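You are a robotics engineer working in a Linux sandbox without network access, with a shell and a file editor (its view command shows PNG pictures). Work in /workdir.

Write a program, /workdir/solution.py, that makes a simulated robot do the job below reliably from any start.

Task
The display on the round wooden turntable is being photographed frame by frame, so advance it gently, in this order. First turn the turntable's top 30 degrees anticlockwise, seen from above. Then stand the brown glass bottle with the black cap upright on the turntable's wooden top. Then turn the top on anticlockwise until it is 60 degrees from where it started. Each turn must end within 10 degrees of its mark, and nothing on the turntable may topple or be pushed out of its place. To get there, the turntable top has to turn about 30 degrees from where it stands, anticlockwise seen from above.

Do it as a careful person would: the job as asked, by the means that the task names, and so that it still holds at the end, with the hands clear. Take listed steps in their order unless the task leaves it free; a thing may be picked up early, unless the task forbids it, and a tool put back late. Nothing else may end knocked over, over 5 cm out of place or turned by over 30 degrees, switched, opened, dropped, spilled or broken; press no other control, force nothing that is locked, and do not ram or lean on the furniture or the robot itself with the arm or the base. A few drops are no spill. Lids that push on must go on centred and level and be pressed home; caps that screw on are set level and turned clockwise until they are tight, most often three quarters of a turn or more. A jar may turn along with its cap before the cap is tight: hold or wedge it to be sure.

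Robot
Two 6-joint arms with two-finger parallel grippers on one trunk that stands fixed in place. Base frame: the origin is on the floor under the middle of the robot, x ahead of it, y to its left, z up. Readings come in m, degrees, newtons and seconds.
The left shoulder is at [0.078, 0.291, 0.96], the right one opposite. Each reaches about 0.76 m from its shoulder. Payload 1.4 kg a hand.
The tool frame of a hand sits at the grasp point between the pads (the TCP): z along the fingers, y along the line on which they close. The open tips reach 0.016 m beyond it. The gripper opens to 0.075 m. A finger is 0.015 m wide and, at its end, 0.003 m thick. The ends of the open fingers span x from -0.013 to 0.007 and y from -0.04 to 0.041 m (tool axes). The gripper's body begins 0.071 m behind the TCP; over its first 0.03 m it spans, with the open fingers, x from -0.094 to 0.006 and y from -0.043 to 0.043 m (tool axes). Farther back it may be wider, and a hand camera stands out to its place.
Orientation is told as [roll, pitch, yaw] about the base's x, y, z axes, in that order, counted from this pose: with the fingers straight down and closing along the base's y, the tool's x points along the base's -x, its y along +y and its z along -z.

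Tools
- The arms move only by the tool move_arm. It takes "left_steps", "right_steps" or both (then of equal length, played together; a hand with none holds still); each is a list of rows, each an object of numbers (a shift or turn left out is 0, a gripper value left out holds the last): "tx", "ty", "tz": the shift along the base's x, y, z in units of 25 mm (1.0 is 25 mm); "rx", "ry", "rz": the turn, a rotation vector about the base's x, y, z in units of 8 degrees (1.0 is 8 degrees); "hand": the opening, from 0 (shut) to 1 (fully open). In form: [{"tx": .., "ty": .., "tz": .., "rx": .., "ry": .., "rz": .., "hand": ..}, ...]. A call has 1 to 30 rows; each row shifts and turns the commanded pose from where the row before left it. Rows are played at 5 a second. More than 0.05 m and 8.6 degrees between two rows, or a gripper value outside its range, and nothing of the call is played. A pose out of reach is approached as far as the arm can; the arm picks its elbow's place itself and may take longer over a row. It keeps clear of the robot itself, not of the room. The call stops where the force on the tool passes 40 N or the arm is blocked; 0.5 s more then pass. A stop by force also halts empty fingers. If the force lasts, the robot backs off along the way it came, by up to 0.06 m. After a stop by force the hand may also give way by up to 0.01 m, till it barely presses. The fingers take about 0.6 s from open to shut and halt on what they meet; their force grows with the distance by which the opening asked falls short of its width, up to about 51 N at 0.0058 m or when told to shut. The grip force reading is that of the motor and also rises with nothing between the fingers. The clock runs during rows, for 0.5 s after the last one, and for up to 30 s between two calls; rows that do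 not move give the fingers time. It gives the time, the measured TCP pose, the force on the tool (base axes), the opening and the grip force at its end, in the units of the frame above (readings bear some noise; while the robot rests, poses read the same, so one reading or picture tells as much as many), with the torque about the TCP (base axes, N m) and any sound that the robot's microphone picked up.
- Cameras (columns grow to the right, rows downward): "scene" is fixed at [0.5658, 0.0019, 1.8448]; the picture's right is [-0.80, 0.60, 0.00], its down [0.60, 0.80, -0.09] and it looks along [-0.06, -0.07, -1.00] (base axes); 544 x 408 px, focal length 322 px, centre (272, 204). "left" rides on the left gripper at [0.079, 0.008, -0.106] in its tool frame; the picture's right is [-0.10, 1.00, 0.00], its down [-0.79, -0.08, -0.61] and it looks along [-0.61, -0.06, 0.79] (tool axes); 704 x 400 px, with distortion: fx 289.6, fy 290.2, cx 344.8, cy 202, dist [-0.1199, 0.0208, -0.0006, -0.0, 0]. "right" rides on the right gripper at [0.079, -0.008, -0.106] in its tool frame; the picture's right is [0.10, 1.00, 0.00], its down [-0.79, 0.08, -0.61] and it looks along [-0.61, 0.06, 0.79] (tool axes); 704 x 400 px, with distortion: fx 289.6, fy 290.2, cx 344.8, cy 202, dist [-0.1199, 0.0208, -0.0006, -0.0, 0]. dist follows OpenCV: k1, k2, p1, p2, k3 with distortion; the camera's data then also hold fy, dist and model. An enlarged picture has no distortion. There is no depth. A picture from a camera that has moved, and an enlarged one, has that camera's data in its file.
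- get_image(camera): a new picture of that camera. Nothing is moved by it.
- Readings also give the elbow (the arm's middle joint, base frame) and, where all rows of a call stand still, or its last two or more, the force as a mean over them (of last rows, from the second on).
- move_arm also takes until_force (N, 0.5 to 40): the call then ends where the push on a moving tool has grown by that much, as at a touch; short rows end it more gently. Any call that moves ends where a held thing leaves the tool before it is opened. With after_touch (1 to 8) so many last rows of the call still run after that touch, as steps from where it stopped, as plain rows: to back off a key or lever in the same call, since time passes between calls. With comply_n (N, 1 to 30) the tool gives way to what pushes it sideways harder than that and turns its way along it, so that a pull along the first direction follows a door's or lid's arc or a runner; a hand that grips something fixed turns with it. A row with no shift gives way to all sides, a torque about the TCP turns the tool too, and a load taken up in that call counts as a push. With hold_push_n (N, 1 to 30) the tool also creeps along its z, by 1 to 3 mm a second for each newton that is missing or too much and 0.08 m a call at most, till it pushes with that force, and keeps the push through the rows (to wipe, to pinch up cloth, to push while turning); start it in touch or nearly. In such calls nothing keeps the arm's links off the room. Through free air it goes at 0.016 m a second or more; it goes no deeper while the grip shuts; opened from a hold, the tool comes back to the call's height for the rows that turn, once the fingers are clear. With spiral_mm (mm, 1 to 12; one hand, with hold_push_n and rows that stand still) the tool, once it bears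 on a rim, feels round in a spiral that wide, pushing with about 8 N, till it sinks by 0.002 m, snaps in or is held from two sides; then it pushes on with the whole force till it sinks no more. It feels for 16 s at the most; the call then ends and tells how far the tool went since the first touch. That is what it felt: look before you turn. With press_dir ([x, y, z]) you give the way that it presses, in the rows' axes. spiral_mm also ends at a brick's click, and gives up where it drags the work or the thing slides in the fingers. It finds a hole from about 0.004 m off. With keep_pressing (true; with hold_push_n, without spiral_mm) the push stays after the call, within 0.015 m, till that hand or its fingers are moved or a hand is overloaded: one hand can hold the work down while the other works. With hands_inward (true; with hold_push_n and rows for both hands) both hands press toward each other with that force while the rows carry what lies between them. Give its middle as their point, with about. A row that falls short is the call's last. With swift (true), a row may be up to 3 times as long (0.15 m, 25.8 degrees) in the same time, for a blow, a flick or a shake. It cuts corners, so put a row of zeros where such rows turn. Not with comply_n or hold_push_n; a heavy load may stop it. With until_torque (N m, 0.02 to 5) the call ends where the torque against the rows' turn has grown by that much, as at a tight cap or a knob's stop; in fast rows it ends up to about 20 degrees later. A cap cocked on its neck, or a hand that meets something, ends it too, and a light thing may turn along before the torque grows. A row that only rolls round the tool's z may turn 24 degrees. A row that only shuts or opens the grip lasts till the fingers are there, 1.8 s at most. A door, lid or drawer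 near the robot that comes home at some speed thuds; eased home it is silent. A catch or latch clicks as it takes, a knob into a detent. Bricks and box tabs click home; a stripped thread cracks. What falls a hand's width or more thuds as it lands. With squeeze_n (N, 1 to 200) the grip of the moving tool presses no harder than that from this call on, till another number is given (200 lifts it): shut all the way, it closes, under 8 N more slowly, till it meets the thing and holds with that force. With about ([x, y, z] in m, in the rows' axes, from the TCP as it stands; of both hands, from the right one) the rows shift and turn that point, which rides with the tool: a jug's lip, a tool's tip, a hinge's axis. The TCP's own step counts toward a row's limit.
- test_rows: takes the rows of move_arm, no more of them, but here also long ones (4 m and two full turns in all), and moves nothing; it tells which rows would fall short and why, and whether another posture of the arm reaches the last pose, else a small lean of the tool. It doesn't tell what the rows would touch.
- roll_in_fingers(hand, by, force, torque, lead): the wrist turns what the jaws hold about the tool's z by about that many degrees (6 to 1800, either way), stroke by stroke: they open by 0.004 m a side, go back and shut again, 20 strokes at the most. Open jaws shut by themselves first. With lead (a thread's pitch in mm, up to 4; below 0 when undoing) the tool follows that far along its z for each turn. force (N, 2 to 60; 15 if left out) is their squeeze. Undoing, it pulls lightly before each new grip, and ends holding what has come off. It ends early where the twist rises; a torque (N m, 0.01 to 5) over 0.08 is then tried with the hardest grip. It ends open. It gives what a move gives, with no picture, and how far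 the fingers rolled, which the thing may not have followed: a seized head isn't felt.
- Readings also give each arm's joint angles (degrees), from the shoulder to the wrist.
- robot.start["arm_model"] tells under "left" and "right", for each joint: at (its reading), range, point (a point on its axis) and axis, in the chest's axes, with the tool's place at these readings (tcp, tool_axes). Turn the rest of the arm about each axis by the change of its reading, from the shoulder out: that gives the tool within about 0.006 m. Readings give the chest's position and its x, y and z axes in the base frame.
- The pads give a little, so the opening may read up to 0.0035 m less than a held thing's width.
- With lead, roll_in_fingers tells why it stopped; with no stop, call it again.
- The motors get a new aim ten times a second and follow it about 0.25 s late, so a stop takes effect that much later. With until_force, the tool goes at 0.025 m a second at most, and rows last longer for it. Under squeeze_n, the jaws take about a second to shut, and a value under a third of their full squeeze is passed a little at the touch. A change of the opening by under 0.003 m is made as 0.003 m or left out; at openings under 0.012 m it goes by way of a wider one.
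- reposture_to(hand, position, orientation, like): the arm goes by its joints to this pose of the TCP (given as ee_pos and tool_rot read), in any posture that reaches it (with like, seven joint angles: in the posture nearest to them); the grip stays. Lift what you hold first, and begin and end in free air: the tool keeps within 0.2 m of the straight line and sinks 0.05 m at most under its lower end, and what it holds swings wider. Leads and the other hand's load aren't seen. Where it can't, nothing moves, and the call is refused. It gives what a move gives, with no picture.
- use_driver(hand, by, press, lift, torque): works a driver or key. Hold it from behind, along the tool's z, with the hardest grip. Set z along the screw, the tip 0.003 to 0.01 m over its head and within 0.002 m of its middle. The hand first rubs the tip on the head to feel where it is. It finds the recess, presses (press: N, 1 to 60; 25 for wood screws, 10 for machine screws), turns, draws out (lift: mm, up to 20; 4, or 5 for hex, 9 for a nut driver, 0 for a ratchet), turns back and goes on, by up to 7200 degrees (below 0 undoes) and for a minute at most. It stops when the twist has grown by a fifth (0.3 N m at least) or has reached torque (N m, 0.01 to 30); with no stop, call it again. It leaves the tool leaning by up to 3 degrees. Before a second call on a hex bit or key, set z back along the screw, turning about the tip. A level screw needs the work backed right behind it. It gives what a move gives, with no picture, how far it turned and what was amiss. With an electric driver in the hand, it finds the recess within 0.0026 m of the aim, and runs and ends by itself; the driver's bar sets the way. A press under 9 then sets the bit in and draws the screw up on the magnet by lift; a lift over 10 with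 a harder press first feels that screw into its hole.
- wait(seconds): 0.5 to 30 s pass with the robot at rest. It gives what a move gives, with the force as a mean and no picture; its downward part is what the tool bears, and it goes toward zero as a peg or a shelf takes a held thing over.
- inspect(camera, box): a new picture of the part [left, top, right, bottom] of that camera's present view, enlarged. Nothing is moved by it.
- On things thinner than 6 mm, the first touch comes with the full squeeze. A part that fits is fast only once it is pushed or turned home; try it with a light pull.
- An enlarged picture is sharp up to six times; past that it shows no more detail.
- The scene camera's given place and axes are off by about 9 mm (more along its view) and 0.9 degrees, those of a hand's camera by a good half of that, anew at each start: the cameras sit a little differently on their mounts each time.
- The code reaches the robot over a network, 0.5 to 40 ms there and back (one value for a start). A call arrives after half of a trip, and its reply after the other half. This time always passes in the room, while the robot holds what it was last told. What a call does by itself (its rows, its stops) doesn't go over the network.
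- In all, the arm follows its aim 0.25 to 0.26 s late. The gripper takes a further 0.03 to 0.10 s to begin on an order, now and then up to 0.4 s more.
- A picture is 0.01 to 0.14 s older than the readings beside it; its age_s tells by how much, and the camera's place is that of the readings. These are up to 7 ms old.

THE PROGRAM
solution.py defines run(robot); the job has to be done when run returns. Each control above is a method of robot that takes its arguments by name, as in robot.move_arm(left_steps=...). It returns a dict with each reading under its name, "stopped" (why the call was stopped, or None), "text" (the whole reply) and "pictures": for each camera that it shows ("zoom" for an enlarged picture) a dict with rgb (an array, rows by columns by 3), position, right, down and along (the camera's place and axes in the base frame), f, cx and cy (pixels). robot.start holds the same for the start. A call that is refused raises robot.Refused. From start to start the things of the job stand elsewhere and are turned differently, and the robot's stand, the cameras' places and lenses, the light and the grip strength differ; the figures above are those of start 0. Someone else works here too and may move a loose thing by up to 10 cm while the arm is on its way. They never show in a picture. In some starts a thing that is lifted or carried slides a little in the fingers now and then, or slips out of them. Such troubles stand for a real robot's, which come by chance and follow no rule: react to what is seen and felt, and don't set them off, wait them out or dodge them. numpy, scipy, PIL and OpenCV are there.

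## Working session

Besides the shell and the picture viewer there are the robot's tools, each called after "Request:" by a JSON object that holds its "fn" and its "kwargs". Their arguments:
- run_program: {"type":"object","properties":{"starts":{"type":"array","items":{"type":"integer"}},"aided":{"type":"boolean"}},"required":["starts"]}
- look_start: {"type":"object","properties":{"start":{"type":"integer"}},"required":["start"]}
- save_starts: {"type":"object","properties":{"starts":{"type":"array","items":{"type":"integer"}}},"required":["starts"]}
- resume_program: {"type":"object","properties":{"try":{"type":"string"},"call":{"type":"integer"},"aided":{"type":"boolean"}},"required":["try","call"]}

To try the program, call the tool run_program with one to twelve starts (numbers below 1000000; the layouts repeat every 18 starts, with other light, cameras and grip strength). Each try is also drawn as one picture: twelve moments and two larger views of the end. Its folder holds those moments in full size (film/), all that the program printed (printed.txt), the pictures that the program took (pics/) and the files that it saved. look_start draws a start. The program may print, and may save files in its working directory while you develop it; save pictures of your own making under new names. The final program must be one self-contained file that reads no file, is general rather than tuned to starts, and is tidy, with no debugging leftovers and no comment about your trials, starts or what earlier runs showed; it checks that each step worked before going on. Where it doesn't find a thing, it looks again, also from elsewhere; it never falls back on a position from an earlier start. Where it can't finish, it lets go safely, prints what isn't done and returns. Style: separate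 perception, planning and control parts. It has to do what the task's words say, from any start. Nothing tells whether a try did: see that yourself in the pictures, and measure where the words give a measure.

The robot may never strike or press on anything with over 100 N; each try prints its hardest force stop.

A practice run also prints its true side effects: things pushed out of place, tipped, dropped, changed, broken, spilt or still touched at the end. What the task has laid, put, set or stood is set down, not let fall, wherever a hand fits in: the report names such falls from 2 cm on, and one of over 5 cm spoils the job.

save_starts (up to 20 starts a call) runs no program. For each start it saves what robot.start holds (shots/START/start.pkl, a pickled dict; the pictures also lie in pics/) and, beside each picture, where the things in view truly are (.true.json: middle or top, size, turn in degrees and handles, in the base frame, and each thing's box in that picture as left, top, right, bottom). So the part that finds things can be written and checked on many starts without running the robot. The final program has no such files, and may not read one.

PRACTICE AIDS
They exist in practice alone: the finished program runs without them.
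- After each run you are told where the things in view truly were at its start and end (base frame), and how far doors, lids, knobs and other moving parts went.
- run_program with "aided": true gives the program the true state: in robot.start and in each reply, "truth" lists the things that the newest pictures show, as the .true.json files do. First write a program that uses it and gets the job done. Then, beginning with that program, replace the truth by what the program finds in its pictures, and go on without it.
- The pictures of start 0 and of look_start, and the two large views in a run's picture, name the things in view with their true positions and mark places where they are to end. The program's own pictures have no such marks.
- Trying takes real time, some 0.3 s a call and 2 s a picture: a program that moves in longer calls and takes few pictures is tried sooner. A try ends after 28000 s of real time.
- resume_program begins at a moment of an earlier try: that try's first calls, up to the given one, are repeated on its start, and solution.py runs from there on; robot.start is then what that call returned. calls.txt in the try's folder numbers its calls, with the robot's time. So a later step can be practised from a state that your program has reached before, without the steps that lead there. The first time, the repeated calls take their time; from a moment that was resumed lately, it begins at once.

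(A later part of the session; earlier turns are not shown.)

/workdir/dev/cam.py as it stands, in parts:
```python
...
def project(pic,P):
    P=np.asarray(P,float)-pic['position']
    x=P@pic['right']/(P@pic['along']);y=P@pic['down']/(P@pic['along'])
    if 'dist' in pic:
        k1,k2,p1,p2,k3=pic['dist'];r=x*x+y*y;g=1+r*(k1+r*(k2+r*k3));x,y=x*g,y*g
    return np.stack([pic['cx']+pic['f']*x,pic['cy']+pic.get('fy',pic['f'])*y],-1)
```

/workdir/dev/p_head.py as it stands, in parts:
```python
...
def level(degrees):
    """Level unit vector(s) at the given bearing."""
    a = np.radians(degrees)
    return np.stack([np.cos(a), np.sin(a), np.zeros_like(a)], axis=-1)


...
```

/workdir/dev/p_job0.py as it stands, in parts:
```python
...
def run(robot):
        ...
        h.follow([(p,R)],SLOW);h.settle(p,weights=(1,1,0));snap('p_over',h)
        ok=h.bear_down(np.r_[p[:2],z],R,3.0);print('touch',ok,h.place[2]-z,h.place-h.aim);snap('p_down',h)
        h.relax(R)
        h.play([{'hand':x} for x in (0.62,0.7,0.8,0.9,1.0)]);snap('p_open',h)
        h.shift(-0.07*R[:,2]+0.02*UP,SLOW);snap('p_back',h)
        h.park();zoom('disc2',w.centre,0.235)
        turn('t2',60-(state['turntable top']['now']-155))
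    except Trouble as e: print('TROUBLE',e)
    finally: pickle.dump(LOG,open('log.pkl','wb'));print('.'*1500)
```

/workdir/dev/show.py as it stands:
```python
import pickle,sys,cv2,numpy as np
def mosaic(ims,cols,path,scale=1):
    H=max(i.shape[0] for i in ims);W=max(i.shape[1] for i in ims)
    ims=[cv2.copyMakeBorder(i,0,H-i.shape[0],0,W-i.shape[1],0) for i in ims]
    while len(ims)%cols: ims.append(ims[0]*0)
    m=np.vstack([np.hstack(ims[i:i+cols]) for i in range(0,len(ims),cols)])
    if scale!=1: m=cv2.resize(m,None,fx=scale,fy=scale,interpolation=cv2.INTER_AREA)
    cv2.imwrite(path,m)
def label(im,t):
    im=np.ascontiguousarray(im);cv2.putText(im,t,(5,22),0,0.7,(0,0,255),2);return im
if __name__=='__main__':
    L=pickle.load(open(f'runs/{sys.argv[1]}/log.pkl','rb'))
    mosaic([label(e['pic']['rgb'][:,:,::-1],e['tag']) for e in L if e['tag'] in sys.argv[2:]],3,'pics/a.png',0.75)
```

Request:
{"fn": "run_program", "kwargs": {"starts": [2,1,5], "aided": true}}

```text
start 2: the program ran to its end; ended at 121 s after 79 calls; force stops 0; side effects: none; picture: runs/006_start2/film.png
truly, at the start (base frame, m): turntable top middle [0.712, -0.069, 0.767], turned to 155.0 degrees (shut 0.0, open 360.0); lemon fragrance bottle middle [0.457, -0.021, 0.79], turned 130.0 degrees; wooden turntable top [0.712, -0.069, 0.776], turned -25.0 degrees; fragrance bottle cap middle [0.457, -0.021, 0.836], turned 130.0 degrees; dropper cap middle [0.614, -0.06, 0.855], turned -67.0 degrees; probe cover middle [0.459, 0.349, 0.942], turned 170.0 degrees; number four scale tare button middle [0.389, -0.373, 0.761], slid to -0.0 (shut 0.0, open 0.001); candle wick middle [0.473, 0.26, 0.805], turned 112.0 degrees; dye bottle middle [0.614, -0.06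, 0.82], turned -67.0 degrees; glass measuring jug middle [0.468, 0.263, 0.811], turned -14.0 degrees; number two thermometer middle [0.478, 0.287, 0.852], turned 170.0 degrees; dropper cap middle [0.675, -0.15, 0.855], turned -39.0 degrees; number four scale middle [0.457, -0.405, 0.75], turned -90.0 degrees; number four scale power button middle [0.389, -0.438, 0.761], slid to -0.0 (shut 0.0, open 0.001); wax leaf middle [0.671, -0.088, 0.815], turned 145.0 degrees; wax succulent middle [0.671, -0.058, 0.819], turned -116.0 degrees
truly, at the end (base frame, m): turntable top middle [0.712, -0.069, 0.767], turned to 215.1 degrees (shut 0.0, open 360.0); lemon fragrance bottle middle [0.577, -0.129, 0.826], turned 136.0 degrees; probe cover middle [0.459, 0.349, 0.942], turned 170.0 degrees; number two scale power button middle [0.378, 0.419, 0.761], slid to -0.0 (shut 0.0, open 0.001); number four scale power button middle [0.389, -0.438, 0.761], slid to -0.0 (shut 0.0, open 0.001); checked cloth middle [0.219, -0.565, 0.682], its own corners [[0.302, -0.698, 0.587], [0.294, -0.422, 0.589], [0.199, -0.444, 0.552], [0.214, -0.696, 0.557]], 24% lying open; number four scale tare button middle [0.389, -0.373, 0.761], slid to -0.0 (shut 0.0, open 0.001); number four thermometer middle [0.495, -0.614, 0.851], turned -38.0 degrees; glass measuring jug middle [0.46, -0.611, 0.811], turned 54.0 degrees; number two scale middle [0.447, 0.449, 0.75], turned -92.0 degrees; number four scale middle [0.457, -0.405, 0.75], turned -90.0 degrees; laminated work mat middle [0.475, -0.493, 0.74], turned -91.0 degrees; probe cover middle [0.546, -0.653, 0.941], turned -38.0 degrees; number four cork trivet middle [0.478, -0.585, 0.745], turned 20.0 degrees; glass measuring jug middle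 [0.468, 0.263, 0.811], turned -14.0 degrees; laminated work mat middle [0.492, 0.37, 0.74], turned -90.0 degrees
truly, parts that move: turntable top turns from 0 (shut) to 360 (open) degrees: 155 at the start, 155 to 215.1 on the way, 215.1 at the end; number four scale tare button slides from 0 (shut) to 1 (open) mm: -0 at the start, -0 to -0 on the way, -0 at the end; number four scale power button slides from 0 (shut) to 1 (open) mm: -0 at the start, -0 to -0 on the way, -0 at the end; number two scale tare button slides from 0 (shut) to 1 (open) mm: -0 at the start, -0 to -0 on the way, -0 at the end; number two scale power button slides from 0 (shut) to 1 (open) mm: -0 at the start, -0 to -0 on the way, -0 at the end; spray trigger turns from 0 (shut) to 22 (open) degrees: -0 at the start, -0 to -0 on the way, -0 at the end
[ 0.5724, -0.0561,  0.8282]), array([-0.0001,  0.0017,  0.0007]), 0.075) 185.7 ([0.565, -0.055, 0.826], 0)
p_back (77.1, array([ 0.527 , -0.0642,  0.892 ]), array([ 0.0032,  0.0024, -0.005 ]), 0.075) 185.7 ([0.565, -0.055, 0.826], 0)
disc2 None 185.7 ([0.565, -0.055, 0.826], 0)
left 120.0 29 -25 45.0
t2_v0 (91.1, array([0.4788, 0.058 , 0.9047]), array([ 0.001 , -0.0007,  0.0067]), 0.0) 185.7 ([0.565, -0.055, 0.826], 0)
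t2_v1 (92.3, array([0.5381, 0.1207, 0.9006]), array([0.0002, 0.0027, 0.0026]), 0.0) 185.7 ([0.565, -0.055, 0.826], 0)
t2_v2 (95.1, array([0.6283, 0.0755, 0.8283]), array([-0.0002, -0.0001,  0.0053]), 0.0) 185.7 ([0.565, -0.055, 0.826], 0)
touch True [ 0.0006 -0.0009  0.002 ] [ 0.0357 -0.015   0.0559]
miss 0.14319466120451807 r 0.16530774331530868 [ 0.0368 -0.0145  0.0559]
t2_end (105.8, array([0.5701, 0.0158, 0.795 ]), array([ 0.0368, -0.0145,  0.0559]), 0.0) 214.6 ([0.576, -0.128, 0.826], 0)
relaxed [0.0015 0.0004 0.0033]
t2_disc None 215.1 ([0.577, -0.129, 0.826], 0)
............................................................................................................................................................................................................................................................................................................................................................................................................................................................................................................................................................................................................................................................................................................................................................................................................................................................................................................................................................................................................................................................................................................................................................................................................................................................................................................................................................................................................................................................................................................................................................

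start 1: the program ran to its end; ended at 101 s after 75 calls; force stops 0; side effects: none; picture: runs/006_start1/film.png
truly, at the start (base frame, m): turntable top middle [0.455, -0.481, 0.767], turned to 155.0 degrees (shut 0.0, open 360.0); lemon fragrance bottle middle [0.231, -0.344, 0.79], turned -110.0 degrees; wooden turntable top [0.455, -0.481, 0.776], turned -70.0 degrees; fragrance bottle cap middle [0.231, -0.344, 0.836], turned -110.0 degrees; dropper cap middle [0.392, -0.405, 0.855], turned -112.0 degrees; dye bottle middle [0.392, -0.405, 0.82], turned -112.0 degrees; dropper cap middle [0.371, -0.513, 0.855], turned -84.0 degrees; wax succulent middle [0.434, -0.444, 0.819], turned -161.0 degrees; dropper cap middle [0.49, -0.371, 0.855], turned -175.0 degrees; dye bottle middle [0.371, -0.513, 0.82], turned -84.0 degrees; candle wick middle [0.519, -0.08, 0.805], turned 67.0 degrees; wax succulent middle [0.456, -0.43, 0.819], turned 132.0 degrees; glass measuring jug middle [0.517, -0.074, 0.811], turned -59.0 degrees; probe cover middle [0.571, -0.007, 0.942], turned 125.0 degrees; number two thermometer middle [0.541, -0.064, 0.852], turned 125.0 degrees; wax succulent middle [0.421, -0.485, 0.817], turned -28.0 degrees
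truly, at the end (base frame, m): turntable top middle [0.455, -0.481, 0.767], turned to 214.9 degrees (shut 0.0, open 360.0); lemon fragrance bottle middle [0.343, -0.564, 0.826], turned -158.0 degrees; wooden turntable top [0.455, -0.481, 0.776], turned -10.0 degrees; spray head middle [0.221, -0.686, 0.864], turned 118.0 degrees; fragrance bottle cap middle [0.343, -0.564, 0.872], turned -158.0 degrees; dropper cap middle [0.357, -0.498, 0.855], turned -52.0 degrees; dropper cap middle [0.378, -0.395, 0.855], turned -115.0 degrees; dye bottle middle [0.357, -0.498, 0.82], turned -52.0 degrees; plastic beaker middle [0.129, -0.615, 0.772], turned -40.0 degrees; dye bottle middle [0.378, -0.395, 0.82], turned -115.0 degrees; number four scale middle [0.037, -0.539, 0.75], turned -135.0 degrees; spray bottle middle [0.216, -0.689, 0.809], turned 118.0 degrees; wax succulent middle [0.411, -0.454, 0.819], turned -168.0 degrees; wax succulent middle [0.412, -0.481, 0.819], turned -101.0 degrees; wax leaf middle [0.42, -0.51, 0.815], turned 160.0 degrees; wax succulent middle [0.428, -0.434, 0.819], turned 124.0 degrees
truly, parts that move: turntable top turns from 0 (shut) to 360 (open) degrees: 155 at the start, 151.1 to 217.4 on the way, 214.9 at the end; number four scale tare button slides from 0 (shut) to 1 (open) mm: -0 at the start, -0 to -0 on the way, -0 at the end; spray trigger turns from 0 (shut) to 22 (open) degrees: -0 at the start, -0 to -0 on the way, -0 at the end
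6, -0.498, 0.826], 0)
p_back (67.3, array([ 0.308 , -0.5143,  0.9117]), array([-0.0015,  0.0015, -0.0063]), 0.075) 185.4 ([0.316, -0.498, 0.826], 0)
disc2 None 185.4 ([0.316, -0.498, 0.826], 0)
right 135.0 30 -61 45.0
t2_v0 (78.1, array([ 0.248 , -0.3485,  0.8982]), array([0.0022, 0.0006, 0.0002]), 0.0) 185.4 ([0.316, -0.498, 0.826], 0)
t2_v1 (79.3, array([ 0.2865, -0.2747,  0.8956]), array([-0.0022,  0.0006, -0.0024]), 0.0) 185.4 ([0.316, -0.498, 0.826], 0)
t2_v2 (82.0, array([ 0.338 , -0.3628,  0.825 ]), array([0.0011, 0.0001, 0.002 ]), 0.0) 185.4 ([0.316, -0.498, 0.826], 0)
touch True [ 0.0077 -0.0012  0.0057] [ 0.029  -0.0076  0.0172]
miss -3.6339406066551305 r 0.16047133700446323 [ 0.0283 -0.0148  0.0206]
miss 0.04107257436464806 r 0.16037237916798514 [ 0.028  -0.015   0.0203]
t2_end (91.3, array([ 0.3017, -0.4339,  0.8018]), array([ 0.028 , -0.015 ,  0.0203]), 0.0) 214.5 ([0.342, -0.563, 0.826], 0)
relaxed [ 0.001  -0.0028  0.0013]
t2_disc None 214.9 ([0.343, -0.564, 0.826], 0)
.........................................................................................................................................................................................................................................................................................................................................................................................................................................................................................................................................................................................................................................................................................................................................................................................................................................................................................................................................................................................................................................................................................................................................................................................................................................................................................................................................................................................................................................................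...................................................................................................

start 5: the program ran to its end; ended at 132 s after 88 calls; force stops 0; side effects: none; picture: runs/006_start5/film.png
truly, at the start (base frame, m): turntable top middle [0.762, -0.019, 0.767], turned to 155.0 degrees (shut 0.0, open 360.0); lemon fragrance bottle middle [0.467, -0.072, 0.79], turned 74.0 degrees; wooden turntable top [0.762, -0.019, 0.776], turned -25.0 degrees; fragrance bottle cap middle [0.467, -0.072, 0.836], turned 74.0 degrees; probe cover middle [0.509, 0.399, 0.942], turned 170.0 degrees; candle wick middle [0.523, 0.31, 0.805], turned 112.0 degrees; glass measuring jug middle [0.518, 0.313, 0.811], turned -14.0 degrees; number two thermometer middle [0.528, 0.337, 0.852], turned 170.0 degrees; number four scale tare button middle [0.439, -0.323, 0.761], slid to -0.0 (shut 0.0, open 0.001); number two cork trivet middle [0.546, 0.321, 0.745], turned -80.0 degrees; number two scale power button middle [0.428, 0.469, 0.761], slid to -0.0 (shut 0.0, open 0.001); number four scale power button middle [0.439, -0.388, 0.761], slid to -0.0 (shut 0.0, open 0.001); number four scale middle [0.507, -0.355, 0.75], turned -90.0 degrees; laminated work mat middle [0.542, 0.42, 0.74], turned -90.0 degrees; dropper cap middle [0.664, -0.01, 0.855], turned -67.0 degrees; dropper cap middle [0.709, 0.084, 0.855], turned -130.0 degrees
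truly, at the end (base frame, m): turntable top middle [0.762, -0.019, 0.767], turned to 175.4 degrees (shut 0.0, open 360.0); lemon fragrance bottle middle [0.669, -0.133, 0.826], turned 97.0 degrees; checked cloth middle [0.269, -0.515, 0.682], its own corners [[0.352, -0.648, 0.587], [0.344, -0.372, 0.589], [0.249, -0.394, 0.552], [0.264, -0.646, 0.557]], 24% lying open; number four scale power button middle [0.439, -0.388, 0.761], slid to -0.0 (shut 0.0, open 0.001); number four scale tare button middle [0.439, -0.323, 0.761], slid to -0.0 (shut 0.0, open 0.001); number four thermometer middle [0.545, -0.564, 0.851], turned -38.0 degrees; glass measuring jug middle [0.51, -0.561, 0.811], turned 54.0 degrees; candle wick middle [0.515, -0.552, 0.798], turned 123.0 degrees; number two scale middle [0.497, 0.499, 0.75], turned -92.0 degrees
truly, parts that move: turntable top turns from 0 (shut) to 360 (open) degrees: 155 at the start, 152.9 to 175.4 on the way, 175.4 at the end; number four scale tare button slides from 0 (shut) to 1 (open) mm: -0 at the start, -0 to -0 on the way, -0 at the end; number two scale power button slides from 0 (shut) to 1 (open) mm: -0 at the start, -0 to -0 on the way, -0 at the end; number four scale power button slides from 0 (shut) to 1 (open) mm: -0 at the start, -0 to -0 on the way, -0 at the end; number two scale tare button slides from 0 (shut) to 1 (open) mm: -0 at the start, -0 to -0 on the way, -0 at the end; spray trigger turns from 0 (shut) to 22 (open) degrees: -0 at the start, -0 to -0 on the way, -0 at the end
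.0745) 154.4 ([0.635, -0.091, 0.826], 0)
p_back (84.2, array([ 0.6063, -0.1145,  0.8928]), array([ 0.0033,  0.0023, -0.0052]), 0.0745) 154.4 ([0.635, -0.091, 0.826], 0)
disc2 None 154.4 ([0.635, -0.091, 0.826], 0)
right 155.0 61 26 45.0
t2_v0 (98.0, array([ 0.5389, -0.1594,  0.9058]), array([0.0023, 0.0012, 0.0078]), 0.0) 154.4 ([0.635, -0.091, 0.826], 0)
t2_v1 (99.8, array([0.5218, 0.0061, 0.9025]), array([ 0.0007, -0.0011,  0.0045]), 0.0) 154.4 ([0.635, -0.091, 0.826], 0)
t2_v2 (103.3, array([0.6117, 0.0514, 0.8297]), array([0.0004, 0.0022, 0.0067]), 0.0) 154.4 ([0.635, -0.091, 0.826], 0)
touch True [-0.0012  0.0013 -0.0051] [0.0299 0.021  0.0586]
miss -3.9777897096841173 r 0.16087063125381218 [0.0432 0.0149 0.058 ]
miss -1.2795918928476055 r 0.15730114430607298 [0.0481 0.0136 0.0583]
t2_end (116.0, array([ 0.6346, -0.1086,  0.7873]), array([0.0491, 0.0148, 0.058 ]), 0.0) 175.4 ([0.669, -0.133, 0.826], 0)
relaxed [0.0009 0.002  0.0055]
t2_disc None 175.4 ([0.669, -0.133, 0.826], 0)
.........................................................................................................................................................................................................................................................................................................................................................................................................................................................................................................................................................................................................................................................................................................................................................................................................................................................................................................................................................................................................................................................................................................................................................................................................................................................................................................................................................................................................................................................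...................................................................................................
```

```bash
cd /workdir; sed -i "s/;print('.'\*1500)//" dev/p_job0.py; for s in 5 1 2; do grep -v '^\.\.\.' runs/006_start$s/printed.txt | sed -n '4,12p' | sed 's/array//g' | cut -c1-140; done; python3 dev/show.py 006_start5 t1_v1 t1_v2 t1_end t2_v1 t2_v2 t2_end
```

```text
left 150.0 30 -27 45.0
t1_v0 (17.5, ([0.5052, 0.023 , 0.9046]), ([-0.0007, -0.0034,  0.0066]), 0.0) 155.0 ([0.467, -0.072, 0.79], 0)
t1_v1 (18.7, ([0.5273, 0.1085, 0.8937]), ([-0.001 , -0.0014, -0.0043]), 0.0) 155.0 ([0.467, -0.072, 0.79], 0)
t1_v2 (21.5, ([0.6172, 0.0666, 0.8269]), ([-0.0002,  0.0021,  0.0039]), 0.0) 155.0 ([0.467, -0.072, 0.79], 0)
touch True [ 0.0001  0.0012 -0.0125] [ 0.0349 -0.0136  0.0507]
miss -1.7037748881050447 r 0.16844515427877407 [ 0.0339 -0.0189  0.0512]
miss -1.43800247218212 r 0.16742870124324563 [ 0.0348 -0.0231  0.0517]
t1_end (34.0, ([ 0.5954, -0.0201,  0.7811]), ([ 0.0356, -0.0252,  0.0513]), 0.0) 155.0 ([0.467, -0.072, 0.79], 0)
relaxed [-0.0004  0.0005  0.0021]
right 95.0 30 -44 45.0
t1_v0 (17.0, ([ 0.287 , -0.2719,  0.9001]), ([-0.0004,  0.0027,  0.0021]), 0.0) 155.0 ([0.231, -0.344, 0.79], 0)
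t1_v1 (18.2, ([ 0.3657, -0.2443,  0.8983]), ([-0.0029,  0.0008,  0.0003]), 0.0) 155.0 ([0.231, -0.344, 0.79], 0)
t1_v2 (21.6, ([ 0.4415, -0.3151,  0.8247]), ([-0.0033,  0.0015,  0.0017]), 0.0) 155.0 ([0.231, -0.344, 0.79], 0)
touch True [0.006 0.003 0.007] [0.0341 0.0008 0.026 ]
miss 2.3443103964106626 r 0.16874160719869893 [0.0391 0.0033 0.0267]
miss -0.12330882256225095 r 0.16841817004112114 [0.0389 0.0029 0.0269]
t1_end (31.3, ([ 0.3632, -0.3398,  0.8009]), ([0.0389, 0.0029, 0.0269]), 0.0) 185.3 ([0.231, -0.344, 0.79], 0)
relaxed [-0.0008 -0.0002  0.0018]
right 210.0 30 12 40.0
t1_v0 (18.3, ([ 0.5333, -0.2344,  0.9045]), ([ 0.0026, -0.0001,  0.0065]), 0.0) 155.0 ([0.457, -0.021, 0.79], 0)
t1_v1 (19.5, ([ 0.469 , -0.1749,  0.8945]), ([-0.0005, -0.0017, -0.0035]), 0.0) 155.0 ([0.457, -0.021, 0.79], 0)
t1_v2 (23.0, ([ 0.5695, -0.1535,  0.8254]), ([-0.0013,  0.0005,  0.0024]), 0.0) 155.0 ([0.457, -0.021, 0.79], 0)
touch True [ 0.0005  0.0002 -0.004 ] [0.0347 0.01   0.0414]
miss 9.02494981005475e-05 r 0.16795672061575861 [0.0337 0.0089 0.042 ]
t1_end (33.4, ([ 0.6281, -0.2145,  0.7896]), ([0.0337, 0.0089, 0.042 ]), 0.0) 185.5 ([0.457, -0.021, 0.79], 0)
relaxed [0.0021 0.0015 0.0023]
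t1_disc None 185.9 ([0.457, -0.021, 0.79], 0)
```

View /workdir/pics/a.png

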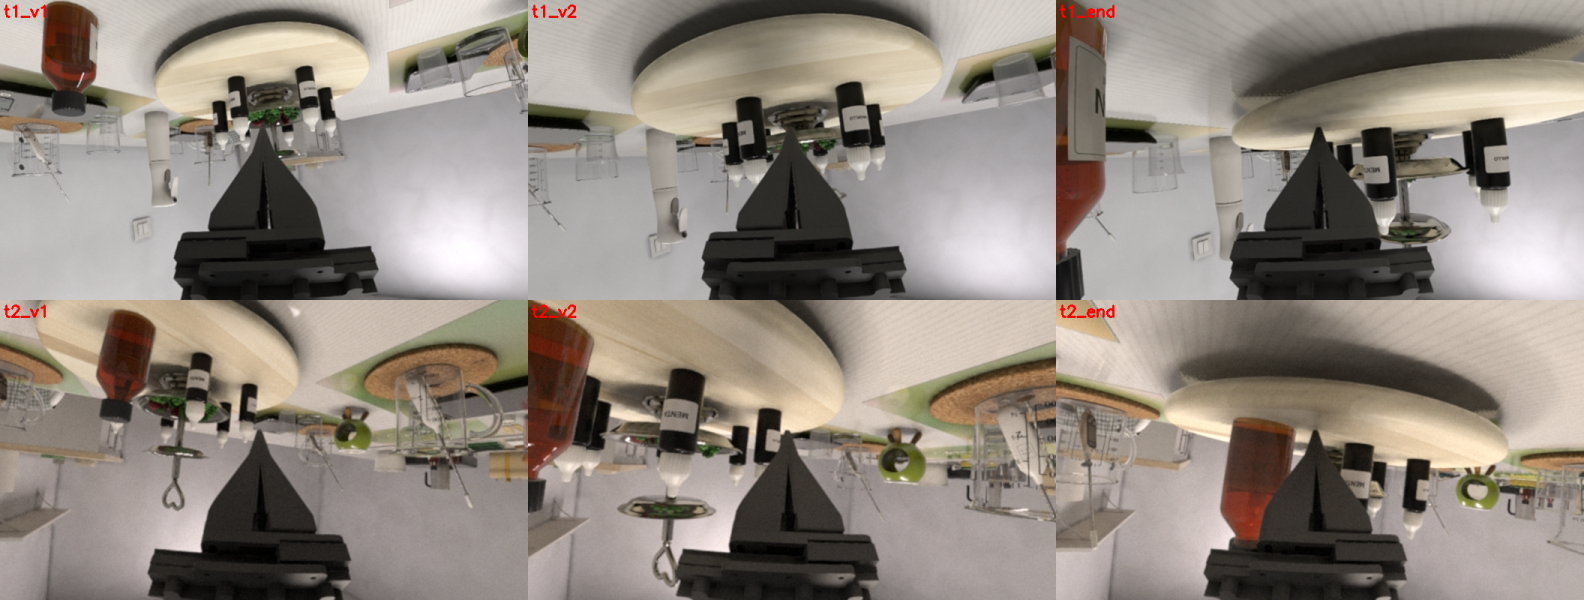

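```bash
cd /workdir; sed -n 14,28p runs/006_start5/calls.txt | tr '\n' ';'; cat > solution.py <<'E'
def run(robot):
    print(robot.wait(seconds=1.0)['text'][:330])
E
python3 - <<'E'
import pickle
L=pickle.load(open('runs/006_start5/log.pkl','rb'))
for e in L:
    if e['tag']=='t1_end':
        print([(t['name'],t.get('box')) for t in e['truth'] if 'turn' in t['name'] or 'dye' in t['name']],e['pic']['position'],e['pic']['along'])
E
```

```text
14 21.5 s move_arm;15 21.5 s get_image;16 23.7 s move_arm;17 26.8 s move_arm;18 27.9 s move_arm;19 32.5 s move_arm;20 33.2 s move_arm;21 34.0 s move_arm;22 34.0 s get_image;23 37.3 s move_arm;24 39.7 s move_arm;25 42.8 s move_arm;26 43.7 s move_arm;27 46.5 s move_arm;28 50.0 s move_arm;[('turntable top', None), ('wooden turntable', None), ('dye bottle', None), ('dye bottle', None), ('dye bottle', None)] [0.4814 0.0466 0.7971] [ 0.8559 -0.5056 -0.1093]
```

Request:
{"fn": "resume_program", "kwargs": {"try": "006_start5", "call": 18}}

```text
start 5: the program ran to its end; ended at 29 s after 1 calls; force stops 0; side effects: turntable top is still touched; picture: runs/007_start5/film.png
truly, at the start (base frame, m): turntable top middle [0.762, -0.019, 0.767], turned to 155.0 degrees (shut 0.0, open 360.0); lemon fragrance bottle middle [0.467, -0.072, 0.79], turned 74.0 degrees; wooden turntable top [0.762, -0.019, 0.776], turned -25.0 degrees; fragrance bottle cap middle [0.467, -0.072, 0.836], turned 74.0 degrees; probe cover middle [0.509, 0.399, 0.942], turned 170.0 degrees; candle wick middle [0.523, 0.31, 0.805], turned 112.0 degrees; glass measuring jug middle [0.518, 0.313, 0.811], turned -14.0 degrees; number two thermometer middle [0.528, 0.337, 0.852], turned 170.0 degrees; number four scale tare button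 middle [0.439, -0.323, 0.761], slid to -0.0 (shut 0.0, open 0.001); number two cork trivet middle [0.546, 0.321, 0.745], turned -80.0 degrees; number two scale power button middle [0.428, 0.469, 0.761], slid to -0.0 (shut 0.0, open 0.001); number four scale power button middle [0.439, -0.388, 0.761], slid to -0.0 (shut 0.0, open 0.001); number four scale middle [0.507, -0.355, 0.75], turned -90.0 degrees; laminated work mat middle [0.542, 0.42, 0.74], turned -90.0 degrees; dropper cap middle [0.664, -0.01, 0.855], turned -67.0 degrees; dropper cap middle [0.709, 0.084, 0.855], turned -130.0 degrees
truly, at the end (base frame, m): turntable top middle [0.762, -0.019, 0.767], turned to 155.0 degrees (shut 0.0, open 360.0); lemon fragrance bottle middle [0.467, -0.072, 0.79], turned 74.0 degrees; dye bottle middle [0.664, -0.01, 0.82], turned -67.0 degrees; dye bottle middle [0.709, 0.084, 0.82], turned -130.0 degrees; dropper cap middle [0.664, -0.01, 0.855], turned -67.0 degrees; dropper cap middle [0.709, 0.084, 0.855], turned -130.0 degrees; wax succulent middle [0.727, 0.018, 0.819], turned 176.0 degrees; wax succulent middle [0.721, -0.008, 0.819], turned -116.0 degrees; wax succulent middle [0.748, 0.034, 0.819], turned 109.0 degrees; wax leaf middle [0.721, -0.038, 0.815], turned 145.0 degrees; wax succulent middle [0.749, 0.004, 0.821], turned -25.0 degrees; wax succulent middle [0.733, -0.025, 0.817], turned -50.0 degrees; wax succulent middle [0.74, -0.045, 0.817], turned 17.0 degrees; wax succulent middle [0.777, 0.03, 0.821], turned 42.0 degrees; wax succulent middle [0.756, -0.028, 0.818], turned 84.0 degrees; tiered stand middle [0.771, -0.009, 0.883], turned -31.0 degrees
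truly, parts that move: turntable top turns from 0 (shut) to 360 (open) degrees: 155 at the start, 155 to 155 on the way, 155 at the end; number four scale tare button slides from 0 (shut) to 1 (open) mm: -0 at the start, -0 to -0 on the way, -0 at the end; number two scale power button slides from 0 (shut) to 1 (open) mm: -0 at the start, -0 to -0 on the way, -0 at the end; number four scale power button slides from 0 (shut) to 1 (open) mm: -0 at the start, -0 to -0 on the way, -0 at the end; number two scale tare button slides from 0 (shut) to 1 (open) mm: -0 at the start, -0 to -0 on the way, -0 at the end
t: 29.5
left_ee_pos: [0.6174, 0.0655, 0.7808]
left_tool_rot: [0.1, -44.6, -27.0]
left_ft_force: [-3.9, 1.7, 6.6]
left_mean force: [-3.47, 1.56, 6.97]
left_ft_torque: [0.02, -0.08, 0.01]
left_gripper_width: 0.0
left_grasp_force: 39.0
left_joint angles: [22.1, 58.1, 0.0, 73.2, 4.2, 86.7, -3.5]
left_elbow: [0.2861, 0.208, 1.0991]
r
```

```bash
cd /workdir; cat dev/p_head.py > solution.py; cat >> solution.py <<'E'
def run(robot):
    def go(tag,shift,turn=np.zeros(3),n=6):
        v=np.r_[shift/0.025,turn/8]/n
        r=robot.move_arm(left_steps=[dict(zip(['tx','ty','tz','rx','ry','rz'],v.tolist()))]*n+[{}]*3)
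        t=[x['now'] for x in r['truth'] if x['name']=='turntable top']
        print(tag,r['left_ee_pos'],r['left_tool_rot'],r['left_mean force'],t)
    n=level(-27+90.)
    go('rest',np.zeros(3))
    go('drag',0.025*level(243.))
    go('back',-0.025*level(243.))
    go('push',np.array([-0.02,0.008,-0.03]),-n*-3)
    go('drag',0.025*level(243.))
    go('back',-0.025*level(243.))
    go('unpush',-np.array([-0.02,0.008,-0.03]),-n*3)
    for i in range(3):
        go('tilt',np.zeros(3),n*4)
        go('drag',0.025*level(243.))
        go('back',-0.025*level(243.))
E
```

```text
(no output)
```

Request:
{"fn": "resume_program", "kwargs": {"try": "006_start5", "call": 18, "aided": true}}

```text
start 5: the program ran to its end; ended at 66 s after 16 calls; force stops 0; side effects: none; picture: runs/008_start5/film.png
truly, at the start (base frame, m): turntable top middle [0.762, -0.019, 0.767], turned to 155.0 degrees (shut 0.0, open 360.0); lemon fragrance bottle middle [0.467, -0.072, 0.79], turned 74.0 degrees; wooden turntable top [0.762, -0.019, 0.776], turned -25.0 degrees; fragrance bottle cap middle [0.467, -0.072, 0.836], turned 74.0 degrees; probe cover middle [0.509, 0.399, 0.942], turned 170.0 degrees; candle wick middle [0.523, 0.31, 0.805], turned 112.0 degrees; glass measuring jug middle [0.518, 0.313, 0.811], turned -14.0 degrees; number two thermometer middle [0.528, 0.337, 0.852], turned 170.0 degrees; number four scale tare button middle [0.439, -0.323, 0.761], slid to -0.0 (shut 0.0, open 0.001); number two cork trivet middle [0.546, 0.321, 0.745], turned -80.0 degrees; number two scale power button middle [0.428, 0.469, 0.761], slid to -0.0 (shut 0.0, open 0.001); number four scale power button middle [0.439, -0.388, 0.761], slid to -0.0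 (shut 0.0, open 0.001); number four scale middle [0.507, -0.355, 0.75], turned -90.0 degrees; laminated work mat middle [0.542, 0.42, 0.74], turned -90.0 degrees; dropper cap middle [0.664, -0.01, 0.855], turned -67.0 degrees; dropper cap middle [0.709, 0.084, 0.855], turned -130.0 degrees
truly, at the end (base frame, m): turntable top middle [0.762, -0.019, 0.767], turned to 155.1 degrees (shut 0.0, open 360.0); lemon fragrance bottle middle [0.467, -0.072, 0.79], turned 74.0 degrees; dye bottle middle [0.664, -0.01, 0.82], turned -67.0 degrees; dropper cap middle [0.664, -0.01, 0.855], turned -67.0 degrees; dye bottle middle [0.709, 0.084, 0.82], turned -130.0 degrees; dropper cap middle [0.709, 0.084, 0.855], turned -130.0 degrees; wax succulent middle [0.727, 0.018, 0.819], turned 176.0 degrees; wax succulent middle [0.721, -0.008, 0.819], turned -116.0 degrees; wax leaf middle [0.721, -0.038, 0.815], turned 145.0 degrees; wax succulent middle [0.733, -0.025, 0.817], turned -50.0 degrees; wax succulent middle [0.74, -0.046, 0.817], turned 17.0 degrees; wax succulent middle [0.756, -0.028, 0.818], turned 84.0 degrees; wax succulent middle [0.777, 0.03, 0.821], turned 42.0 degrees; tiered stand middle [0.771, -0.009, 0.883], turned -31.0 degrees; wax leaf middle [0.763, -0.056, 0.814], turned -142.0 degrees; dye bottle middle [0.725, -0.1, 0.82], turned -39.0 degrees
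truly, parts that move: turntable top turns from 0 (shut) to 360 (open) degrees: 155 at the start, 155 to 155.1 on the way, 155.1 at the end; number four scale tare button slides from 0 (shut) to 1 (open) mm: -0 at the start, -0 to -0 on the way, -0 at the end; number two scale power button slides from 0 (shut) to 1 (open) mm: -0 at the start, -0 to -0 on the way, -0 at the end; number four scale power button slides from 0 (shut) to 1 (open) mm: -0 at the start, -0 to -0 on the way, -0 at the end
rest [0.6174, 0.0655, 0.7808] [0.1, -44.6, -27.0] [-3.47, 1.56, 7.02] [155.0]
drag [0.6073, 0.0413, 0.7808] [-0.8, -44.8, -26.7] [-2.14, 1.58, 7.56] [155.0]
back [0.6184, 0.0618, 0.7806] [0.0, -44.9, -26.6] [-3.98, 0.92, 7.24] [155.0]
push [0.6283, 0.0572, 0.7834] [0.7, -49.7, -27.3] [-0.12, -0.28, 10.13] [155.0]
drag [0.6162, 0.0378, 0.7811] [0.9, -49.0, -27.7] [0.55, 0.9, 0.33] [155.1]
back [0.6252, 0.0566, 0.7808] [0.8, -49.0, -27.1] [1.22, -1.26, 0.16] [155.1]
unpush [0.6409, 0.0513, 0.8044] [0.8, -50.6, -27.2] [-5.28, 1.58, -0.32] [155.1]
tilt [0.6431, 0.0506, 0.8139] [0.6, -47.8, -27.2] [-6.87, 2.68, 0.88] [155.1]
drag [0.634, 0.0307, 0.8142] [1.0, -47.8, -27.7] [-0.63, 0.96, 0.71] [155.1]
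back [0.6431, 0.0501, 0.8138] [0.9, -47.7, -27.1] [-7.19, 2.51, 0.6] [155.1]
tilt [0.6433, 0.0499, 0.8142] [0.6, -43.7, -27.1] [-9.24, 3.47, 0.83] [155.1]
drag [0.634, 0.0305, 0.8146] [0.8, -43.7, -27.6] [0.21, 0.25, 0.51] [155.1]
back [0.6432, 0.0496, 0.8138] [0.8, -43.6, -27.0] [-4.36, 1.35, 0.71] [155.1]
tilt [0.6427, 0.0498, 0.8141] [0.5, -39.8, -27.2] [-11.06, 4.04, 0.36] [155.1]
drag [0.6335, 0.0312, 0.814] [0.5, -39.8, -27.5] [0.52, 0.59, 0.55] [155.1]
back [0.6429, 0.0499, 0.8143] [0.7, -39.7, -27.0] [-5.04, 1.59, 0.2] [155.1]
```

```bash
cd /workdir; python3 - <<'E'
s=open('solution.py').read()
a=s.index("    go('rest'");s=s[:a]+'''    for i in range(5):
        go('tilt',np.zeros(3),n*4)
        go('drag',0.025*level(243.))
        go('back',-0.025*level(243.))
'''
open('solution.py','w').write(s)
E
```

```text
(no output)
```

Request:
{"fn": "resume_program", "kwargs": {"try": "006_start5", "call": 18, "aided": true}}

```text
start 5: the program crashed; ended at 59 s after 14 calls; force stops 0; side effects: turntable top is still touched; picture: runs/009_start5/film.png
truly, at the start (base frame, m): turntable top middle [0.762, -0.019, 0.767], turned to 155.0 degrees (shut 0.0, open 360.0); lemon fragrance bottle middle [0.467, -0.072, 0.79], turned 74.0 degrees; wooden turntable top [0.762, -0.019, 0.776], turned -25.0 degrees; fragrance bottle cap middle [0.467, -0.072, 0.836], turned 74.0 degrees; probe cover middle [0.509, 0.399, 0.942], turned 170.0 degrees; candle wick middle [0.523, 0.31, 0.805], turned 112.0 degrees; glass measuring jug middle [0.518, 0.313, 0.811], turned -14.0 degrees; number two thermometer middle [0.528, 0.337, 0.852], turned 170.0 degrees; number four scale tare button middle [0.439, -0.323, 0.761], slid to -0.0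 (shut 0.0, open 0.001); number two cork trivet middle [0.546, 0.321, 0.745], turned -80.0 degrees; number two scale power button middle [0.428, 0.469, 0.761], slid to -0.0 (shut 0.0, open 0.001); number four scale power button middle [0.439, -0.388, 0.761], slid to -0.0 (shut 0.0, open 0.001); number four scale middle [0.507, -0.355, 0.75], turned -90.0 degrees; laminated work mat middle [0.542, 0.42, 0.74], turned -90.0 degrees; dropper cap middle [0.664, -0.01, 0.855], turned -67.0 degrees; dropper cap middle [0.709, 0.084, 0.855], turned -130.0 degrees
truly, at the end (base frame, m): turntable top middle [0.762, -0.019, 0.767], turned to 157.2 degrees (shut 0.0, open 360.0); lemon fragrance bottle middle [0.467, -0.072, 0.79], turned 74.0 degrees; dye bottle middle [0.663, -0.013, 0.82], turned -65.0 degrees; dye bottle middle [0.705, 0.082, 0.82], turned -128.0 degrees; dropper cap middle [0.663, -0.013, 0.855], turned -65.0 degrees; dropper cap middle [0.705, 0.082, 0.855], turned -128.0 degrees; wax succulent middle [0.725, 0.017, 0.819], turned 179.0 degrees; wax succulent middle [0.721, -0.01, 0.819], turned -114.0 degrees; wax leaf middle [0.722, -0.039, 0.815], turned 147.0 degrees; wax succulent middle [0.733, -0.026, 0.817], turned -48.0 degrees; wax succulent middle [0.741, -0.046, 0.817], turned 19.0 degrees; wax succulent middle [0.775, 0.031, 0.821], turned 44.0 degrees; wax succulent middle [0.756, -0.028, 0.818], turned 86.0 degrees; tiered stand middle [0.771, -0.009, 0.883], turned -29.0 degrees; wax leaf middle [0.764, -0.056, 0.814], turned -140.0 degrees; dye bottle middle [0.728, -0.102, 0.82], turned -37.0 degrees
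truly, parts that move: turntable top turns from 0 (shut) to 360 (open) degrees: 155 at the start, 155 to 164.4 on the way, 157.2 at the end; number four scale tare button slides from 0 (shut) to 1 (open) mm: -0 at the start, -0 to -0 on the way, -0 at the end; number two scale power button slides from 0 (shut) to 1 (open) mm: -0 at the start, -0 to -0 on the way, -0 at the end; number four scale power button slides from 0 (shut) to 1 (open) mm: -0 at the start, -0 to -0 on the way, -0 at the end
tilt [0.6208, 0.0638, 0.7817] [0.0, -41.6, -26.8] [-4.86, 2.04, 7.25] [155.0]
drag [0.6105, 0.0413, 0.7818] [-0.6, -41.5, -26.5] [0.28, 0.5, 6.74] [164.1]
back [0.6195, 0.0613, 0.7818] [-0.1, -41.3, -26.5] [-5.81, 1.86, 7.69] [157.1]
tilt [0.6203, 0.0613, 0.7829] [-0.1, -37.9, -26.7] [-5.79, 2.17, 7.86] [156.8]
drag [0.6112, 0.0407, 0.7829] [-0.3, -37.9, -26.7] [-2.25, 1.7, 7.29] [164.2]
back [0.6196, 0.0603, 0.7829] [0.1, -37.7, -26.7] [-2.4, 0.26, 6.9] [157.3]
tilt [0.6206, 0.0599, 0.7842] [-0.1, -33.8, -26.5] [-3.23, 1.03, 8.09] [157.3]
drag [0.6119, 0.0398, 0.7842] [-0.2, -34.0, -26.6] [1.59, -0.16, 7.92] [164.4]
back [0.6206, 0.0599, 0.784] [0.2, -33.9, -26.6] [-1.88, 0.08, 8.43] [157.3]
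tilt [0.6229, 0.0594, 0.7852] [0.0, -30.6, -26.4] [0.12, -0.72, 8.28] [157.1]
drag [0.6139, 0.0393, 0.7853] [-0.2, -30.8, -26.5] [-0.61, 1.03, 7.85] [164.2]
back [0.623, 0.0591, 0.7851] [0.4, -30.7, -26.5] [0.78, -1.07, 8.27] [157.1]
tilt [0.6204, 0.0608, 0.7859] [0.3, -28.6, -26.7] [-0.36, -0.24, 5.45] [157.1]
Traceback (most recent call last):
  File "solution.py", line 74, in run
    go('drag',0.025*level(243.))
    ~~^^^^^^^^^^^^^^^^^^^^^^^^^^
  File "solution.py", line 70, in go
    print(tag,r['left_ee_pos'],r['left_tool_rot'],r['left_mean force'],t)
                                                  ~^^^^^^^^^^^^^^^^^^^
KeyError: 'left_mean force'
```

Request:
{"fn": "save_starts", "kwargs": {"starts": [18,19,20,21,22,23,24,25,26,27,28,29,30,31,32,33,34,35,36,37]}}

```text
shots/18: start.pkl, pics/000_scene.true.json, pics/000_right.true.json, pics/000_left.true.json
shots/19: start.pkl, pics/000_scene.true.json, pics/000_right.true.json, pics/000_left.true.json
shots/20: start.pkl, pics/000_scene.true.json, pics/000_right.true.json, pics/000_left.true.json
shots/21: start.pkl, pics/000_scene.true.json, pics/000_right.true.json, pics/000_left.true.json
shots/22: start.pkl, pics/000_scene.true.json, pics/000_right.true.json, pics/000_left.true.json
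shots/23: start.pkl, pics/000_scene.true.json, pics/000_right.true.json, pics/000_left.true.json
shots/24: start.pkl, pics/000_scene.true.json, pics/000_right.true.json, pics/000_left.true.json
shots/25: start.pkl, pics/000_scene.true.json, pics/000_right.true.json, pics/000_left.true.json
shots/26: start.pkl, pics/000_scene.true.json, pics/000_right.true.json, pics/000_left.true.json
shots/27: start.pkl, pics/000_scene.true.json, pics/000_right.true.json, pics/000_left.true.json
shots/28: start.pkl, pics/000_scene.true.json, pics/000_right.true.json, pics/000_left.true.json
shots/29: start.pkl, pics/000_scene.true.json, pics/000_right.true.json, pics/000_left.true.json
shots/30: start.pkl, pics/000_scene.true.json, pics/000_right.true.json, pics/000_left.true.json
shots/31: start.pkl, pics/000_scene.true.json, pics/000_right.true.json, pics/000_left.true.json
shots/32: start.pkl, pics/000_scene.true.json, pics/000_right.true.json, pics/000_left.true.json
shots/33: start.pkl, pics/000_scene.true.json, pics/000_right.true.json, pics/000_left.true.json
shots/34: start.pkl, pics/000_scene.true.json, pics/000_right.true.json, pics/000_left.true.json
shots/35: start.pkl, pics/000_scene.true.json, pics/000_right.true.json, pics/000_left.true.json
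shots/36: start.pkl, pics/000_scene.true.json, pics/000_right.true.json, pics/000_left.true.json
shots/37: start.pkl, pics/000_scene.true.json, pics/000_right.true.json, pics/000_left.true.json
```

```bash
cd /workdir; cat > dev/t4.py <<'E'
import sys;sys.path.insert(0,'dev')
from show import *;from cam import *
import json
rows=[]
ims=[]
for s in range(38):
    d=pickle.load(open(f'shots/{s}/start.pkl','rb'));pic=d['pictures']['scene']
    T=json.load(open(f'shots/{s}/pics/000_scene.true.json'))['things']
    c=np.array([t for t in T if t['name']=='turntable top'][0]['centre'])
    g=np.arange(-0.42,0.28,0.004);x,y=np.meshgrid(g,np.arange(-0.27,0.27,0.004))
    P=np.stack([x+c[0],y+c[1],x*0+0.776],-1);u=project(pic,P).astype(np.float32)
    im=cv2.remap(pic['rgb'],u[...,0],u[...,1],1)
    f=im.astype(float);r=np.hypot(x,y);ok=f.sum(-1)>0
    w=np.median(f[(r>0.14)&(r<0.165)&ok],0);t=np.median(f[(r>0.22)&(r<0.25)&ok],0)
    yl=lambda v:((v[0]+v[1])/2-v[2])/(v.mean()+20)
    rows.append((round(yl(w)-yl(t),3),s,w,t,round(yl(w),3),round(yl(t),3)))
    ims.append(label(im[:,:,::-1],str(s)))
for r in sorted(rows)[:7]+sorted(rows)[-2:]: print(r)
print(min(r[5] for r in rows),max(r[5] for r in rows),min(r[3].mean() for r in rows))
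mosaic(ims,8,'pics/a.png')
E
python3 dev/t4.py
```

```text
(np.float64(0.053), 2, array([254., 254., 232.]), array([254., 252., 245.]), np.float64(0.083), np.float64(0.03))
(np.float64(0.06), 8, array([254., 254., 237.]), array([251., 251., 250.]), np.float64(0.063), np.float64(0.004))
(np.float64(0.068), 11, array([255., 250., 206.]), array([254., 249., 222.]), np.float64(0.181), np.float64(0.113))
(np.float64(0.07), 16, array([250., 242., 214.]), array([241., 237., 225.]), np.float64(0.125), np.float64(0.055))
(np.float64(0.075), 7, array([235., 232., 215.]), array([225., 227., 226.]), np.float64(0.075), np.float64(0.0))
(np.float64(0.082), 20, array([228., 215., 192.]), array([220., 213., 206.]), np.float64(0.127), np.float64(0.045))
(np.float64(0.082), 33, array([232., 231., 209.]), array([223., 226., 222.]), np.float64(0.092), np.float64(0.01))
(np.float64(0.102), 17, array([189., 187., 170.]), array([173., 178., 178.]), np.float64(0.089), np.float64(-0.013))
(np.float64(0.104), 5, array([201. , 215. , 199.5]), array([191., 211., 216.]), np.float64(0.038), np.float64(-0.066))
-0.066 0.118 158.66666666666666
```

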